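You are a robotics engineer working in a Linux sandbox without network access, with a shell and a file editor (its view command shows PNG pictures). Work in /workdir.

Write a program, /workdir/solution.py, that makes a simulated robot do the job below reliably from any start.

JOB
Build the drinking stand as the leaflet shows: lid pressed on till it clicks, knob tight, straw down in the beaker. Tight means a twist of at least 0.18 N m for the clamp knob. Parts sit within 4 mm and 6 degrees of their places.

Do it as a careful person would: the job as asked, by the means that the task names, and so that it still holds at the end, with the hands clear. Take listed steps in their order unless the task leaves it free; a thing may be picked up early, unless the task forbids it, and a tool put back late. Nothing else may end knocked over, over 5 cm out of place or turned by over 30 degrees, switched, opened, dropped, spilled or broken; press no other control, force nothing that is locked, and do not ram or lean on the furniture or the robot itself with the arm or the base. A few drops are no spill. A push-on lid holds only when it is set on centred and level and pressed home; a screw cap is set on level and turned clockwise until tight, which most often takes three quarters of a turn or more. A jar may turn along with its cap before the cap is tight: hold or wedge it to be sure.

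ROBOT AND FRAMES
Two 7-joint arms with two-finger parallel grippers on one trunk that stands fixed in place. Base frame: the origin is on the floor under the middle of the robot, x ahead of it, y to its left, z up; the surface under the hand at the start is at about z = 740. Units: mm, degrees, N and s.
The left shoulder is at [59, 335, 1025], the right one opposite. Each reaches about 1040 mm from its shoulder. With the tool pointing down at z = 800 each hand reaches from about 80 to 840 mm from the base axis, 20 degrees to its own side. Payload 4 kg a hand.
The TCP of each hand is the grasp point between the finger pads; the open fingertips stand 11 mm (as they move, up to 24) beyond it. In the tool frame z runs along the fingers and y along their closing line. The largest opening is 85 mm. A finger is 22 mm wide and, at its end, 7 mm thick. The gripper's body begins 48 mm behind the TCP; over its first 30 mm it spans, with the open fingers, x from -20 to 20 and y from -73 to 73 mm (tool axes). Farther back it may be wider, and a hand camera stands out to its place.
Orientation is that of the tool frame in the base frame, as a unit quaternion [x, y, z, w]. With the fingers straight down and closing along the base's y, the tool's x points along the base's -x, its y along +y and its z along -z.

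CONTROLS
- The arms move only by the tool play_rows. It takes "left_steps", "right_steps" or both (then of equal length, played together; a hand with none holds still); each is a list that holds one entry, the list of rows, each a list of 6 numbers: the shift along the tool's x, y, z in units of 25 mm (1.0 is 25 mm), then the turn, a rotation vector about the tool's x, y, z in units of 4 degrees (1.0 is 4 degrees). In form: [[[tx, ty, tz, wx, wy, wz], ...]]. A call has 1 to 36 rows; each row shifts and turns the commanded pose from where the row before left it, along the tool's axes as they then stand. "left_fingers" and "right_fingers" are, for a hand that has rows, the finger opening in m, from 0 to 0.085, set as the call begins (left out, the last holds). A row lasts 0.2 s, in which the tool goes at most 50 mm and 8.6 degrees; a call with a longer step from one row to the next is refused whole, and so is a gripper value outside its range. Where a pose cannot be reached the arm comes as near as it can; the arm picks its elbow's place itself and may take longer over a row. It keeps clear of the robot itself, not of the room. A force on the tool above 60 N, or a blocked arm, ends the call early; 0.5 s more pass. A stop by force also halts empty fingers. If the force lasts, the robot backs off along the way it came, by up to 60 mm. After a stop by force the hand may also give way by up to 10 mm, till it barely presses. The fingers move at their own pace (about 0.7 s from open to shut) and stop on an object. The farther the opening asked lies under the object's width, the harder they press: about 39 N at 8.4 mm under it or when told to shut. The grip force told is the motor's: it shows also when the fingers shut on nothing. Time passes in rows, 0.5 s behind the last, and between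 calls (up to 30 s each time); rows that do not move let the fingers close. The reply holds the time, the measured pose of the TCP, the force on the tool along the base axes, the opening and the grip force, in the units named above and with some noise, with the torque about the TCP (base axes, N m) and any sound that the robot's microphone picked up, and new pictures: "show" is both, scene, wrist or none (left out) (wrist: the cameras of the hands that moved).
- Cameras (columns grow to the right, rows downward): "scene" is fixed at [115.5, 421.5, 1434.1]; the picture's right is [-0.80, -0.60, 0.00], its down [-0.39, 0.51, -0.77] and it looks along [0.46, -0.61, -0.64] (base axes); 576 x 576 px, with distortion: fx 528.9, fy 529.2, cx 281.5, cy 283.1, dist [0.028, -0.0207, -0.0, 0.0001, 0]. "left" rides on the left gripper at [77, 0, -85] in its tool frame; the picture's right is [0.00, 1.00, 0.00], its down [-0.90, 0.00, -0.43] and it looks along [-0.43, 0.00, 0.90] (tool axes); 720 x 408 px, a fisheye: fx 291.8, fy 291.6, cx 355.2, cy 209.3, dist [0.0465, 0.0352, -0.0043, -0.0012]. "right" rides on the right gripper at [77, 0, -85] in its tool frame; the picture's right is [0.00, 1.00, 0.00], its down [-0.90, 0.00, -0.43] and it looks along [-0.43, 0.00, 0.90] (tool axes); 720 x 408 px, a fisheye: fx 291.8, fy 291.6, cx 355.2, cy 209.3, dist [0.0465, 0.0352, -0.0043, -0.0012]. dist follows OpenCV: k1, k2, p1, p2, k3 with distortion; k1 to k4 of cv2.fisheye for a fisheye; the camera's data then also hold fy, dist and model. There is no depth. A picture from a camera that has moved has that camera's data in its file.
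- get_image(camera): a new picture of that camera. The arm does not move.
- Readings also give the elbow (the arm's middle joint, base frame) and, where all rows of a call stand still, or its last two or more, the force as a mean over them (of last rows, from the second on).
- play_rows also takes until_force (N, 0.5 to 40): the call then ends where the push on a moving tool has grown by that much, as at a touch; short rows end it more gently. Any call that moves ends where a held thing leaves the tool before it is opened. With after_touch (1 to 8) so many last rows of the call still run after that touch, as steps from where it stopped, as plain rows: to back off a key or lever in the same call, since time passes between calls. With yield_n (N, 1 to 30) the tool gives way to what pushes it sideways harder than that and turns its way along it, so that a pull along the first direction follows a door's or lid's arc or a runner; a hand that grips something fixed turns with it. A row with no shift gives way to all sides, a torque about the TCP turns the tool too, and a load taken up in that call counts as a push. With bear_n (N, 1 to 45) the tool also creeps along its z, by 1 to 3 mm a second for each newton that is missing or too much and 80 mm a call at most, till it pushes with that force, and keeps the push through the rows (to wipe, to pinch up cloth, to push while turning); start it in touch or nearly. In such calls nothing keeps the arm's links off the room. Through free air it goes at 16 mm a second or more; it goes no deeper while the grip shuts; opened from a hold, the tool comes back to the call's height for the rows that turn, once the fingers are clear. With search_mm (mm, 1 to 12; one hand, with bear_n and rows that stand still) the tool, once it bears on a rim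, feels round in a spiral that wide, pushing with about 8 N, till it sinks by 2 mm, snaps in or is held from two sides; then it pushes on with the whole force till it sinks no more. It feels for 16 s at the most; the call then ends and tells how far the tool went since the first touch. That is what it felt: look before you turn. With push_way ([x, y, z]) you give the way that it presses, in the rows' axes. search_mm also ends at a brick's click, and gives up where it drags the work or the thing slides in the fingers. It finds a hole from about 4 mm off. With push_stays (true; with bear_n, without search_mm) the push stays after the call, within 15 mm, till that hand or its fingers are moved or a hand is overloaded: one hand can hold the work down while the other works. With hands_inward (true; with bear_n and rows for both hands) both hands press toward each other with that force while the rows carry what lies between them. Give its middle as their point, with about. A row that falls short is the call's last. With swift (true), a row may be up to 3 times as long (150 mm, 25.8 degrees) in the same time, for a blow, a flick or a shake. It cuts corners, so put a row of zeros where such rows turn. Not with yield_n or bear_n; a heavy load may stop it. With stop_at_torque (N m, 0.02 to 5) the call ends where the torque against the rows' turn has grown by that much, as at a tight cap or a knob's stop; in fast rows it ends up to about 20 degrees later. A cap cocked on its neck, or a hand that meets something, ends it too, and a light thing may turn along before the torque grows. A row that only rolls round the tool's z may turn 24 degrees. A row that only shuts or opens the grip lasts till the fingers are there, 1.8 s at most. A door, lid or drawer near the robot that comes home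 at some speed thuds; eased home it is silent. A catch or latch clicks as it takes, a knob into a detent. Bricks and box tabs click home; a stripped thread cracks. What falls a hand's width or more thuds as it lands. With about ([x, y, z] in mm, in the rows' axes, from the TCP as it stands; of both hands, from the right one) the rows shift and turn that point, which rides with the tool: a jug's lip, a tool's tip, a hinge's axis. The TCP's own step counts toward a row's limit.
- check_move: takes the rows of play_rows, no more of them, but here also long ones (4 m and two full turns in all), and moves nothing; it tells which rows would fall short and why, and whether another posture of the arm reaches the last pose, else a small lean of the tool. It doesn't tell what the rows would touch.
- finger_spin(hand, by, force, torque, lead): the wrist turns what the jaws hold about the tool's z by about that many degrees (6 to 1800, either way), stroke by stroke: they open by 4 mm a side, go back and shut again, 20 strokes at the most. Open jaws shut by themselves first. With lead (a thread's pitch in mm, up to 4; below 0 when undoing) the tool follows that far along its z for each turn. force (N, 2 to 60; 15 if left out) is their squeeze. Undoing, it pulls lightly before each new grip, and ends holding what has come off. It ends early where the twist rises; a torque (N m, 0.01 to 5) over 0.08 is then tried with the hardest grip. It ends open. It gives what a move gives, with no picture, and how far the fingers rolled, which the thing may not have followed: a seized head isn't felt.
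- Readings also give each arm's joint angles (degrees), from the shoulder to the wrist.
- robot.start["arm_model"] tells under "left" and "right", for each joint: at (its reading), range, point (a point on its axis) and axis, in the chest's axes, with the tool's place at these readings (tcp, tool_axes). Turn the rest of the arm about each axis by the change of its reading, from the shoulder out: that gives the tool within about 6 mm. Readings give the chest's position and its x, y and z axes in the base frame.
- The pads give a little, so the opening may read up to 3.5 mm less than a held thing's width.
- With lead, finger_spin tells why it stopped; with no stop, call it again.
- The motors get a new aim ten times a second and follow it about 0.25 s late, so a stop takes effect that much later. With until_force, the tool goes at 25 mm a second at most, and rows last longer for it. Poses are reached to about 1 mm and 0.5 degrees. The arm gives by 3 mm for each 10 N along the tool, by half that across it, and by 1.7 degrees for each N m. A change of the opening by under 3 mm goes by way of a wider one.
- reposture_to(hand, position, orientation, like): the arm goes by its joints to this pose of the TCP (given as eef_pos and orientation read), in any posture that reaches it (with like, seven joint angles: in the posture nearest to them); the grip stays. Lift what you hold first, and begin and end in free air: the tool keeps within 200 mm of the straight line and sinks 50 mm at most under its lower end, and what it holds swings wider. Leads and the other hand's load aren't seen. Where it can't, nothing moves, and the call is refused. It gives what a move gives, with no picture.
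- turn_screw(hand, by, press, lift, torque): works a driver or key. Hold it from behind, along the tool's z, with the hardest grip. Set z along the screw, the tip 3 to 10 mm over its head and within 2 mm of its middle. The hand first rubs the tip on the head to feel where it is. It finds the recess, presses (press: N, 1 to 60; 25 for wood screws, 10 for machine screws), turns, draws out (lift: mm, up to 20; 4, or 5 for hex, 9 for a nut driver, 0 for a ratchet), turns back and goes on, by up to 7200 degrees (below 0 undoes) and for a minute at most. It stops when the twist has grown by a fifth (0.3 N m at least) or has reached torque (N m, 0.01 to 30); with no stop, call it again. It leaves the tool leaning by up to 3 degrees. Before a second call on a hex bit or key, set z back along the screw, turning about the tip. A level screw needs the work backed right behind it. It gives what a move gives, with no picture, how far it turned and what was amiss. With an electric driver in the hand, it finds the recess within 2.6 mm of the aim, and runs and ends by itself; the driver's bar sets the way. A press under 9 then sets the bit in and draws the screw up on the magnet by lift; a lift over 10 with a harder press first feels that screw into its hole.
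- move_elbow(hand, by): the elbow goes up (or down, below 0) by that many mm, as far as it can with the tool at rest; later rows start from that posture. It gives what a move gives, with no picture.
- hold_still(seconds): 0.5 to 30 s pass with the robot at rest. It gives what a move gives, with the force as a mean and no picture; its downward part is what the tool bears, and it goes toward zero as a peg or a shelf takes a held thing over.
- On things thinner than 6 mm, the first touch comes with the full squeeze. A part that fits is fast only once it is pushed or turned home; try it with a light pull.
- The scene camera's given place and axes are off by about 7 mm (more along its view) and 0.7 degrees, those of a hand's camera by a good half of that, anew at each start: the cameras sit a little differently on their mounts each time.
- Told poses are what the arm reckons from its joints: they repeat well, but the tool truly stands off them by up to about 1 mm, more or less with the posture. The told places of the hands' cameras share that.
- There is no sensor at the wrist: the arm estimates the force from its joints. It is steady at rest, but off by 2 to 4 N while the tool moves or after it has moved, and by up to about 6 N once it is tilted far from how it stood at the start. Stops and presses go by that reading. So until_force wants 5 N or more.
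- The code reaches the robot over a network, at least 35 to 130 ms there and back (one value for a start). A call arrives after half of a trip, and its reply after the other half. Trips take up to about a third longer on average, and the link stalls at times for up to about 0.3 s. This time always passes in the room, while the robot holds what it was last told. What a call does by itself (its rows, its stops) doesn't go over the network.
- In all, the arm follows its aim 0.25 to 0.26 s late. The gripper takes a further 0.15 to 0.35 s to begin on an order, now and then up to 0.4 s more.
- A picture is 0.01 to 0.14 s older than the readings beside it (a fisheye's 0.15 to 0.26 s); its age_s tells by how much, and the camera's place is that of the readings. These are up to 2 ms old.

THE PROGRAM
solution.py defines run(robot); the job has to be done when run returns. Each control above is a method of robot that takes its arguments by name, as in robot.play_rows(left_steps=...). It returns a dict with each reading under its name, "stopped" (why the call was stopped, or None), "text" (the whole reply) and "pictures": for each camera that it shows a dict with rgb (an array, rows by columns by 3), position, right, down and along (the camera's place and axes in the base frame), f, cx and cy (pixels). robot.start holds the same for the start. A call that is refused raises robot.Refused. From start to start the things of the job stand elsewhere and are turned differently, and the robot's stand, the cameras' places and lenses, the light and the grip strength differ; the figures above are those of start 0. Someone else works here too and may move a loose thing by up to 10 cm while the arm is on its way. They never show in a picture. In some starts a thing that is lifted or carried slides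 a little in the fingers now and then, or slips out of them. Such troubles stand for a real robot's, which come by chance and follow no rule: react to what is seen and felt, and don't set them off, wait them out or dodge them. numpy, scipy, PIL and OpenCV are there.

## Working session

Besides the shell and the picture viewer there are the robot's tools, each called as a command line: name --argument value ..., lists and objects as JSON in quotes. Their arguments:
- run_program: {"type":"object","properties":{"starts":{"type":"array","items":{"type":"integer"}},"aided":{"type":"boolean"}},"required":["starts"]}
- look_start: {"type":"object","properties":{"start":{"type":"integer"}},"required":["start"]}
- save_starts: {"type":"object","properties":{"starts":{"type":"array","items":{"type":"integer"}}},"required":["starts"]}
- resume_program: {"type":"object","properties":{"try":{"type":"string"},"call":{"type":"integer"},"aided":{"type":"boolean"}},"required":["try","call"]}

Start 0 reads:
clock: 0.0
left_eef_pos: [511.4, 184.0, 1044.8]
left_orientation: [-0.002, 1.0, 0.001, 0.0]
left_wrist_force: [0.0, 0.0, 0.0]
left_ft_torque: [0.0, 0.0, 0.0]
left_opening: 85.1
left_grip_force: 0.1
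left_joint angles: [-16.2, 35.9, -63.3, 75.9, 31.6, 86.8, 135.8]
left_elbow: [289.9, 405.9, 1369.1]
right_eef_pos: [500.5, -323.6, 1020.3]
right_orientation: [0.0, 1.0, 0.0, 0.001]
right_wrist_force: [0.0, 0.0, 0.0]
right_ft_torque: [0.0, 0.0, 0.0]
right_opening: 85.1
right_grip_force: 0.1
right_joint angles: [-38.5, 33.1, -65.5, 86.2, 30.4, 80.0, 151.3]
right_elbow: [230.1, -477.0, 1380.0]
chest position: [-0.1, -0.0, 1025.0]
chest axes: [[1.0, 0.0, 0.0], [0.0, 1.0, 0.0], [0.0, 0.0, 1.0]]
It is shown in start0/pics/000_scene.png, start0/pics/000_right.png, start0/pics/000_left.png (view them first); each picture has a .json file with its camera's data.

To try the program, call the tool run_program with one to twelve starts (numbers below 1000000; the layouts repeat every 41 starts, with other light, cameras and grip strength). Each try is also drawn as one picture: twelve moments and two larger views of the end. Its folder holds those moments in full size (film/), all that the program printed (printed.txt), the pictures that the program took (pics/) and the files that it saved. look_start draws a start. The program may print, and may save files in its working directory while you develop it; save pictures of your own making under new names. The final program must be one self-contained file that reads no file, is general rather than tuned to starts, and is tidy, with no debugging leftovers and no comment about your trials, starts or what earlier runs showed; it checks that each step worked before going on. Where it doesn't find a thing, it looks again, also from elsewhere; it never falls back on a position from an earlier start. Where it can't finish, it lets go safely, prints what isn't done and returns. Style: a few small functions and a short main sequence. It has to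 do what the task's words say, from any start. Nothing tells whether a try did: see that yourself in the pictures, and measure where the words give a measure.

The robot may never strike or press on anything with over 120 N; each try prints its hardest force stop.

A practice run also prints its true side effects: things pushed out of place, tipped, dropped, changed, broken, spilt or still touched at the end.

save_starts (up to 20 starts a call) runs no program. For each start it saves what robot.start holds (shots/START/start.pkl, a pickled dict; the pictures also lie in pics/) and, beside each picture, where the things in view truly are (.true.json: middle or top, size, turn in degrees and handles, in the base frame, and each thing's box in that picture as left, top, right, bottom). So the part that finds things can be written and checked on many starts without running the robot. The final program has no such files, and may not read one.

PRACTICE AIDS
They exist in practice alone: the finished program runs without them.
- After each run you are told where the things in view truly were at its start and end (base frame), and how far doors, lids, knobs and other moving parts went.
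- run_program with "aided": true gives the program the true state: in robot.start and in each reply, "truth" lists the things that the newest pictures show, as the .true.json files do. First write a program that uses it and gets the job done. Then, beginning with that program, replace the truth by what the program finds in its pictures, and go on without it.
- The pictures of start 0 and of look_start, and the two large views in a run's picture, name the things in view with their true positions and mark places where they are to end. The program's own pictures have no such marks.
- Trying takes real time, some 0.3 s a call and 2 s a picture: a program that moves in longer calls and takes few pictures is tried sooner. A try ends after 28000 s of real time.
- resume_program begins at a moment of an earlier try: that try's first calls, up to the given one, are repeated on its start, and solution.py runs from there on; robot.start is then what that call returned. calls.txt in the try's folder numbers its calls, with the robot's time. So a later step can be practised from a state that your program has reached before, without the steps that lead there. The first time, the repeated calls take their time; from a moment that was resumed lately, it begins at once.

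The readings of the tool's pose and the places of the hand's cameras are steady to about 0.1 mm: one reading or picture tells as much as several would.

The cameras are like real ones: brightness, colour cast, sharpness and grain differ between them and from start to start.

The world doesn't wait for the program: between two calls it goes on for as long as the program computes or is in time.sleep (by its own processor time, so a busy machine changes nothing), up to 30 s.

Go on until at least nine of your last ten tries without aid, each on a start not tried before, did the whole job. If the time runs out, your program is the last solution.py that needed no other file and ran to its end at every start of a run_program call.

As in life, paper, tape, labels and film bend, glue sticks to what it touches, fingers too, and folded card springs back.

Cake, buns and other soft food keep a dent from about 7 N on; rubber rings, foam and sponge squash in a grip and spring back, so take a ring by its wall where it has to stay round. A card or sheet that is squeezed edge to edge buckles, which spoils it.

```bash
cd /workdir; ls -laR . | head -50; for f in start0/pics/*.json; do echo $f; cat $f; echo; done; nproc; free -g; python3 -V
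```

```text
.:
total 16
drwxr-xr-x  4 agent agent 4096 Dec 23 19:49 .
drwxr-xr-x 22 root  root  4096 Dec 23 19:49 ..
drwxr-xr-x  2 agent agent 4096 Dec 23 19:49 pics
drwxr-xr-x  3 agent agent 4096 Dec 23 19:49 start0

./pics:
total 8
drwxr-xr-x 2 agent agent 4096 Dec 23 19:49 .
drwxr-xr-x 4 agent agent 4096 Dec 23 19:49 ..

./start0:
total 12
drwxr-xr-x 3 agent agent 4096 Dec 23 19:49 .
drwxr-xr-x 4 agent agent 4096 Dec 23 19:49 ..
drwxr-xr-x 2 agent agent 4096 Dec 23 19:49 pics

./start0/pics:
total 1260
drwxr-xr-x 2 agent agent   4096 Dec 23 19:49 .
drwxr-xr-x 3 agent agent   4096 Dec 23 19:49 ..
-rw-r--r-- 1 agent agent    267 Jan  1  1970 000_left.json
-rw-r--r-- 1 agent agent 426518 Jan  1  1970 000_left.png
-rw-r--r-- 1 agent agent    272 Jan  1  1970 000_right.json
-rw-r--r-- 1 agent agent 373310 Jan  1  1970 000_right.png
-rw-r--r-- 1 agent agent    272 Jan  1  1970 000_scene.json
-rw-r--r-- 1 agent agent 459807 Jan  1  1970 000_scene.png
start0/pics/000_left.json
{"position": [434.9, 183.5, 1129.7], "right": [-0.0044, 1.0, -0.0], "down": [0.9028, 0.004, 0.4298], "along": [0.4298, 0.0019, -0.9029], "f": 291.8, "cx": 355.2, "cy": 209.3, "fy": 291.6, "dist": [0.0465, 0.0352, -0.0043, -0.0012], "model": "fisheye", "age_s": 0.216}
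start0/pics/000_right.json
{"position": [423.3, -324.1, 1104.2], "right": [-0.0007, 1.0, -0.001], "down": [0.9016, 0.0011, 0.4326], "along": [0.4326, -0.0007, -0.9016], "f": 291.8, "cx": 355.2, "cy": 209.3, "fy": 291.6, "dist": [0.0465, 0.0352, -0.0043, -0.0012], "model": "fisheye", "age_s": 0.171}
start0/pics/000_scene.json
{"position": [115.5, 421.5, 1434.1], "right": [-0.7978, -0.6029, 0.0], "down": [-0.3851, 0.5095, -0.7695], "along": [0.4639, -0.6139, -0.6387], "f": 528.9, "cx": 281.5, "cy": 283.1, "fy": 529.2, "dist": [0.028, -0.0207, -0.0, 0.0001, 0], "model": "radial", "age_s": 0.052}
2
               total        used        free      shared  buff/cache   available
Mem:               3           0           3           0           0           3
Swap:              0           0           0
Python 3.13.15
```

View /workdir/start0/pics/000_scene.png

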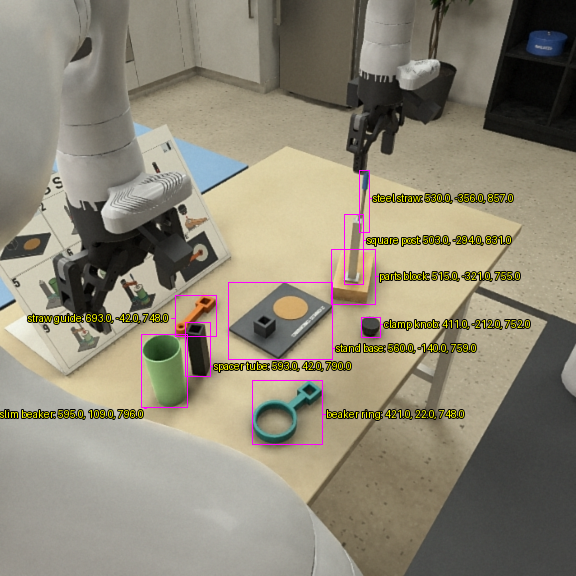

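View /workdir/start0/pics/000_right.png

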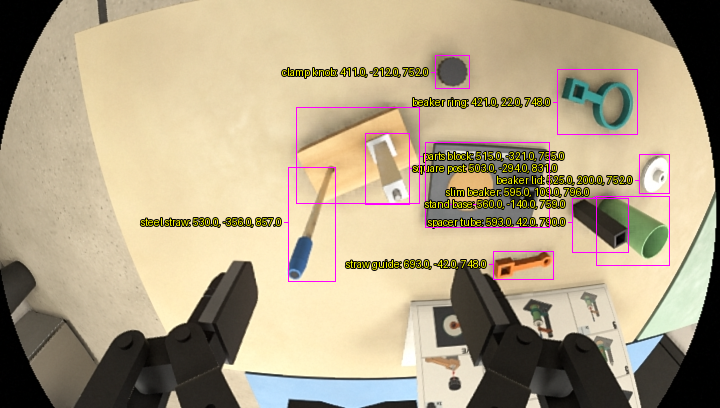

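View /workdir/start0/pics/000_left.png

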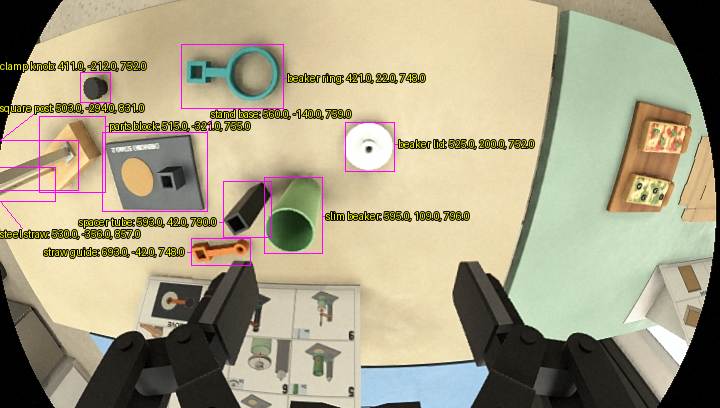

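save_starts --starts '[0,1,2,3,4,5,6,7,8,9,10,11,12,13,14,15,16,17,18,19]'

```text
shots/0: start.pkl, pics/000_scene.true.json, pics/000_right.true.json, pics/000_left.true.json
shots/1: start.pkl, pics/000_scene.true.json, pics/000_right.true.json, pics/000_left.true.json
shots/2: start.pkl, pics/000_scene.true.json, pics/000_right.true.json, pics/000_left.true.json
shots/3: start.pkl, pics/000_scene.true.json, pics/000_right.true.json, pics/000_left.true.json
shots/4: start.pkl, pics/000_scene.true.json, pics/000_right.true.json, pics/000_left.true.json
shots/5: start.pkl, pics/000_scene.true.json, pics/000_right.true.json, pics/000_left.true.json
shots/6: start.pkl, pics/000_scene.true.json, pics/000_right.true.json, pics/000_left.true.json
shots/7: start.pkl, pics/000_scene.true.json, pics/000_right.true.json, pics/000_left.true.json
shots/8: start.pkl, pics/000_scene.true.json, pics/000_right.true.json, pics/000_left.true.json
shots/9: start.pkl, pics/000_scene.true.json, pics/000_right.true.json, pics/000_left.true.json
shots/10: start.pkl, pics/000_scene.true.json, pics/000_right.true.json, pics/000_left.true.json
shots/11: start.pkl, pics/000_scene.true.json, pics/000_right.true.json, pics/000_left.true.json
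shots/12: start.pkl, pics/000_scene.true.json, pics/000_right.true.json, pics/000_left.true.json
shots/13: start.pkl, pics/000_scene.true.json, pics/000_right.true.json, pics/000_left.true.json
shots/14: start.pkl, pics/000_scene.true.json, pics/000_right.true.json, pics/000_left.true.json
shots/15: start.pkl, pics/000_scene.true.json, pics/000_right.true.json, pics/000_left.true.json
shots/16: start.pkl, pics/000_scene.true.json, pics/000_right.true.json, pics/000_left.true.json
shots/17: start.pkl, pics/000_scene.true.json, pics/000_right.true.json, pics/000_left.true.json
shots/18: start.pkl, pics/000_scene.true.json, pics/000_right.true.json, pics/000_left.true.json
shots/19: start.pkl, pics/000_scene.true.json, pics/000_right.true.json, pics/000_left.true.json
```

look_start --start 1

```text
clock: 0.0
left_eef_pos: [485.7, 244.2, 985.6]
left_orientation: [0.0, 1.0, 0.0, 0.0]
left_wrist_force: [0.0, 0.0, 0.0]
left_ft_torque: [0.0, 0.0, 0.0]
left_opening: 85.0
left_grip_force: 0.1
left_joint angles: [-31.6, 40.8, -75.9, 91.6, 40.1, 79.7, 131.3]
left_elbow: [284.9, 479.9, 1348.0]
right_eef_pos: [425.7, -174.7, 1072.9]
right_orientation: [0.001, 1.0, 0.001, 0.001]
right_wrist_force: [0.0, 0.0, 0.0]
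right_ft_torque: [0.0, 0.0, 0.0]
right_opening: 85.0
right_grip_force: 0.1
right_joint angles: [-11.2, 17.1, -46.0, 86.7, 12.3, 81.3, 144.5]
right_elbow: [176.1, -359.9, 1428.1]
chest position: [-0.0, -0.1, 1024.8]
chest axes: [[1.0, -0.0004, 0.0], [0.0004, 1.0, 0.0], [0.0, 0.0, 1.0]]
pictures: runs/002_start1/pics/000_scene.png, runs/002_start1/pics/000_right.png, runs/002_start1/pics/000_left.png
```

```bash
cd /workdir; ls -R shots/0 runs; for f in shots/0/pics/*.true.json; do echo $f; cat $f; echo; done; python3 -c "
import pickle
d=pickle.load(open('shots/0/start.pkl','rb'))
for k,v in d.items():
    if k=='pictures':
        for c,p in v.items(): print(c,{a:(b.shape if hasattr(b,'shape') and b.ndim>1 else b) for a,b in p.items()})
    else: print(k,repr(v))
"; pip list 2>/dev/null
```

```text
runs:
002_start1

runs/002_start1:
pics

runs/002_start1/pics:
000_left.json
000_left.png
000_right.json
000_right.png
000_scene.json
000_scene.png

shots/0:
pics
start.pkl

shots/0/pics:
000_left.json
000_left.png
000_left.true.json
000_right.json
000_right.png
000_right.true.json
000_scene.json
000_scene.png
000_scene.true.json
shots/0/pics/000_left.true.json
{"time_s": 0.0, "things": [{"name": "square post", "centre": [503.0, -294.0, 831.0], "size": [28.0, 28.0, 173.0], "yaw": -66.0, "tilt": 0, "foot_top_z": [745.0, 918.0], "box": [-11, 140, 78, 190]}, {"name": "beaker ring", "centre": [421.0, 22.0, 748.0], "size": [127.0, 69.0, 16.0], "yaw": 82.0, "tilt": 0, "foot_top_z": [740.0, 756.0], "box": [181, 44, 283, 108]}, {"name": "spacer tube", "centre": [593.0, 42.0, 790.0], "size": [25.0, 25.0, 100.0], "yaw": -64.0, "tilt": 0, "foot_top_z": [740.0, 840.0], "box": [223, 181, 271, 237]}, {"name": "slim beaker", "centre": [595.0, 109.0, 796.0], "size": [58.0, 58.0, 112.0], "yaw":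 5.0, "tilt": 0, "foot_top_z": [740.0, 852.0], "box": [264, 177, 322, 253]}, {"name": "straw guide", "centre": [693.0, -42.0, 748.0], "size": [103.0, 29.0, 16.0], "yaw": 100.0, "tilt": 0, "foot_top_z": [740.0, 756.0], "box": [191, 238, 250, 265]}, {"name": "steel straw", "centre": [530.0, -356.0, 857.0], "size": [11.0, 11.0, 225.0], "yaw": -66.0, "tilt": 2, "foot_top_z": [744.0, 969.0], "box": [-11, 167, 55, 201]}, {"name": "beaker lid", "centre": [525.0, 200.0, 752.0], "size": [64.0, 64.0, 25.0], "yaw": 89.0, "tilt": 0, "foot_top_z": [740.0, 765.0], "box": [345, 122, 394, 171]}, {"name": "clamp knob", "centre": [411.0, -212.0, 752.0], "size": [34.0, 34.0, 25.0], "yaw": -178.0, "tilt": 0, "foot_top_z": [740.0, 765.0], "box": [80, 72, 110, 102]}, {"name": "parts block", "centre": [515.0, -321.0, 755.0], "size": [130.0, 70.0, 30.0], "yaw": -66.0, "tilt": 0, "foot_top_z": [740.0, 770.0], "box": [39, 116, 105, 192]}, {"name": "stand base", "centre": [560.0, -140.0, 759.0], "size": [170.0, 120.0, 38.0], "yaw": -90.0, "tilt": 0, "foot_top_z": [740.0, 778.0], "box": [102, 132, 207, 211]}]}
shots/0/pics/000_right.true.json
{"time_s": 0.0, "things": [{"name": "square post", "centre": [503.0, -294.0, 831.0], "size": [28.0, 28.0, 173.0], "yaw": -66.0, "tilt": 0, "foot_top_z": [745.0, 918.0], "box": [365, 133, 409, 204]}, {"name": "beaker ring", "centre": [421.0, 22.0, 748.0], "size": [127.0, 69.0, 16.0], "yaw": 82.0, "tilt": 0, "foot_top_z": [740.0, 756.0], "box": [557, 69, 637, 134]}, {"name": "spacer tube", "centre": [593.0, 42.0, 790.0], "size": [25.0, 25.0, 100.0], "yaw": -64.0, "tilt": 0, "foot_top_z": [740.0, 840.0], "box": [572, 198, 628, 252]}, {"name": "slim beaker", "centre": [595.0, 109.0, 796.0], "size": [58.0, 58.0, 112.0], "yaw": 5.0, "tilt": 0, "foot_top_z": [740.0,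 852.0], "box": [596, 196, 669, 265]}, {"name": "straw guide", "centre": [693.0, -42.0, 748.0], "size": [103.0, 29.0, 16.0], "yaw": 100.0, "tilt": 0, "foot_top_z": [740.0, 756.0], "box": [493, 251, 553, 279]}, {"name": "steel straw", "centre": [530.0, -356.0, 857.0], "size": [11.0, 11.0, 225.0], "yaw": -66.0, "tilt": 2, "foot_top_z": [744.0, 969.0], "box": [288, 167, 335, 281]}, {"name": "beaker lid", "centre": [525.0, 200.0, 752.0], "size": [64.0, 64.0, 25.0], "yaw": 89.0, "tilt": 0, "foot_top_z": [740.0, 765.0], "box": [639, 154, 669, 193]}, {"name": "clamp knob", "centre": [411.0, -212.0, 752.0], "size": [34.0, 34.0, 25.0], "yaw": -178.0, "tilt": 0, "foot_top_z": [740.0, 765.0], "box": [435, 55, 469, 88]}, {"name": "parts block", "centre": [515.0, -321.0, 755.0], "size": [130.0, 70.0, 30.0], "yaw": -66.0, "tilt": 0, "foot_top_z": [740.0, 770.0], "box": [296, 107, 419, 203]}, {"name": "stand base", "centre": [560.0, -140.0, 759.0], "size": [170.0, 120.0, 38.0], "yaw": -90.0, "tilt": 0, "foot_top_z": [740.0, 778.0], "box": [425, 142, 549, 227]}]}
shots/0/pics/000_scene.true.json
{"time_s": 0.0, "things": [{"name": "square post", "centre": [503.0, -294.0, 831.0], "size": [28.0, 28.0, 173.0], "yaw": -66.0, "tilt": 0, "foot_top_z": [745.0, 918.0], "box": [344, 214, 363, 284]}, {"name": "beaker ring", "centre": [421.0, 22.0, 748.0], "size": [127.0, 69.0, 16.0], "yaw": 82.0, "tilt": 0, "foot_top_z": [740.0, 756.0], "box": [252, 380, 322, 444]}, {"name": "spacer tube", "centre": [593.0, 42.0, 790.0], "size": [25.0, 25.0, 100.0], "yaw": -64.0, "tilt": 0, "foot_top_z": [740.0, 840.0], "box": [185, 322, 210, 376]}, {"name": "slim beaker", "centre": [595.0, 109.0, 796.0], "size": [58.0, 58.0, 112.0], "yaw": 5.0, "tilt": 0, "foot_top_z": [740.0, 852.0], "box": [141, 334, 187, 407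]}, {"name": "straw guide", "centre": [693.0, -42.0, 748.0], "size": [103.0, 29.0, 16.0], "yaw": 100.0, "tilt": 0, "foot_top_z": [740.0, 756.0], "box": [175, 295, 216, 336]}, {"name": "steel straw", "centre": [530.0, -356.0, 857.0], "size": [11.0, 11.0, 225.0], "yaw": -66.0, "tilt": 2, "foot_top_z": [744.0, 969.0], "box": [359, 170, 369, 232]}, {"name": "beaker lid", "centre": [525.0, 200.0, 752.0], "size": [64.0, 64.0, 25.0], "yaw": 89.0, "tilt": 0, "foot_top_z": [740.0, 765.0]}, {"name": "clamp knob", "centre": [411.0, -212.0, 752.0], "size": [34.0, 34.0, 25.0], "yaw": -178.0, "tilt": 0, "foot_top_z": [740.0, 765.0], "box": [361, 317, 380, 337]}, {"name": "parts block", "centre": [515.0, -321.0, 755.0], "size": [130.0, 70.0, 30.0], "yaw": -66.0, "tilt": 0, "foot_top_z": [740.0, 770.0], "box": [331, 249, 375, 304]}, {"name": "stand base", "centre": [560.0, -140.0, 759.0], "size": [170.0, 120.0, 38.0], "yaw": -90.0, "tilt": 0, "foot_top_z": [740.0, 778.0], "box": [228, 282, 332, 359]}]}
stopped None
text 'clock: 0.0\nleft_eef_pos: [511.4, 184.0, 1044.8]\nleft_orientation: [-0.002, 1.0, 0.001, 0.0]\nleft_wrist_force: [0.0, 0.0, 0.0]\nleft_ft_torque: [0.0, 0.0, 0.0]\nleft_opening: 85.1\nleft_grip_force: 0.1\nleft_joint angles: [-16.2, 35.9, -63.3, 75.9, 31.6, 86.8, 135.8]\nleft_elbow: [289.9, 405.9, 1369.1]\nright_eef_pos: [500.5, -323.6, 1020.3]\nright_orientation: [0.0, 1.0, 0.0, 0.001]\nright_wrist_force: [0.0, 0.0, 0.0]\nright_ft_torque: [0.0, 0.0, 0.0]\nright_opening: 85.1\nright_grip_force: 0.1\nright_joint angles: [-38.5, 33.1, -65.5, 86.2, 30.4, 80.0, 151.3]\nright_elbow: [230.1, -477.0, 1380.0]\nchest position: [-0.1, -0.0, 1025.0]\nchest axes: [[1.0, 0.0, 0.0], [0.0, 1.0, 0.0], [0.0, 0.0, 1.0]]'
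clock 0.0
left_eef_pos [511.4, 184.0, 1044.8]
left_orientation [-0.002, 1.0, 0.001, 0.0]
left_wrist_force [0.0, 0.0, 0.0]
left_ft_torque [0.0, 0.0, 0.0]
left_opening 85.1
left_grip_force 0.1
left_joint angles [-16.2, 35.9, -63.3, 75.9, 31.6, 86.8, 135.8]
left_elbow [289.9, 405.9, 1369.1]
right_eef_pos [500.5, -323.6, 1020.3]
right_orientation [0.0, 1.0, 0.0, 0.001]
right_wrist_force [0.0, 0.0, 0.0]
right_ft_torque [0.0, 0.0, 0.0]
right_opening 85.1
right_grip_force 0.1
right_joint angles [-38.5, 33.1, -65.5, 86.2, 30.4, 80.0, 151.3]
right_elbow [230.1, -477.0, 1380.0]
chest position [-0.1, -0.0, 1025.0]
chest axes [[1.0, 0.0, 0.0], [0.0, 1.0, 0.0], [0.0, 0.0, 1.0]]
scene {'position': array([ 115.5,  421.5, 1434.1]), 'right': array([-0.7978, -0.6029,  0.    ]), 'down': array([-0.3851,  0.5095, -0.7695]), 'along': array([ 0.4639, -0.6139, -0.6387]), 'f': 528.9, 'cx': 281.5, 'cy': 283.1, 'fy': 529.2, 'dist': array([ 0.028 , -0.0207, -0.    ,  0.0001,  0.    ]), 'model': 'radial', 'age_s': 0.052, 'rgb': (576, 576, 3)}
right {'position': array([ 423.3, -324.1, 1104.2]), 'right': array([-7.e-04,  1.e+00, -1.e-03]), 'down': array([0.9016, 0.0011, 0.4326]), 'along': array([ 4.326e-01, -7.000e-04, -9.016e-01]), 'f': 291.8, 'cx': 355.2, 'cy': 209.3, 'fy': 291.6, 'dist': array([ 0.0465,  0.0352, -0.0043, -0.0012]), 'model': 'fisheye', 'age_s': 0.171, 'rgb': (408, 720, 3)}
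left {'position': array([ 434.9,  183.5, 1129.7]), 'right': array([-0.0044,  1.    , -0.    ]), 'down': array([0.9028, 0.004 , 0.4298]), 'along': array([ 0.4298,  0.0019, -0.9029]), 'f': 291.8, 'cx': 355.2, 'cy': 209.3, 'fy': 291.6, 'dist': array([ 0.0465,  0.0352, -0.0043, -0.0012]), 'model': 'fisheye', 'age_s': 0.216, 'rgb': (408, 720, 3)}
arm_model {'left': {'at': [-16.18, 35.87, -63.27, 75.87, 31.63, 86.77, 135.78], 'range': [[-175.0, 175.0], [-126.0, 126.0], [-175.0, 175.0], [2.0, 145.0], [-175.0, 175.0], [-117.0, 117.0], [-175.0, 175.0]], 'point': [[60.0, 330.0, -128.4], [58.5, 335.2, 0.0], [175.1, 375.6, 170.5], [289.9, 406.0, 344.3], [435.9, 257.4, 335.6], [511.9, 183.8, 329.5], [511.6, 183.9, 162.0]], 'axis': [[0.0, 0.0, -1.0], [-0.2787, 0.9604, 0.0], [0.5628, 0.1633, 0.8103], [0.5697, 0.6336, -0.5234], [0.7182, -0.6935, -0.0577], [0.6946, 0.7194, 0.0002], [-0.0008, 0.0011, -1.0]], 'slides': [False, False, False, False, False, False, False], 'tcp': [511.5, 184.0, 20.0], 'tool_axes': [[-1.0, -0.0039, 0.0008], [-0.0039, 1.0, 0.0011], [-0.0008, 0.0011, -1.0]]}, 'right': {'at': [-38.54, 33.12, -65.52, 86.23, 30.38, 80.05, 151.34], 'range': [[-175.0, 175.0], [-126.0, 126.0], [-175.0, 175.0], [2.0, 145.0], [-175.0, 175.0], [-117.0, 117.0], [-175.0, 175.0]], 'point': [[60.0, -330.0, -128.4], [56.7, -334.2, 0.0], [142.6, -410.8, 176.2], [230.4, -477.3, 355.6], [408.4, -373.8, 323.1], [500.0, -323.6, 305.0], [500.2, -323.5, 137.5]], 'axis': [[0.0, 0.0, 1.0], [0.623, 0.7822, 0.0], [-0.4274, 0.3404, -0.8375], [-0.3381, 0.799, 0.4973], [-0.8647, -0.4723, 0.1709], [-0.4795, 0.8776, -0.0011], [-0.0022, 0.0, 1.0]], 'slides': [False, False, False, False, False, False, False], 'tcp': [500.6, -323.5, -4.5], 'tool_axes': [[-1.0, 0.0001, -0.0022], [0.0001, 1.0, 0.0], [0.0022, 0.0,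 -1.0]]}}
```

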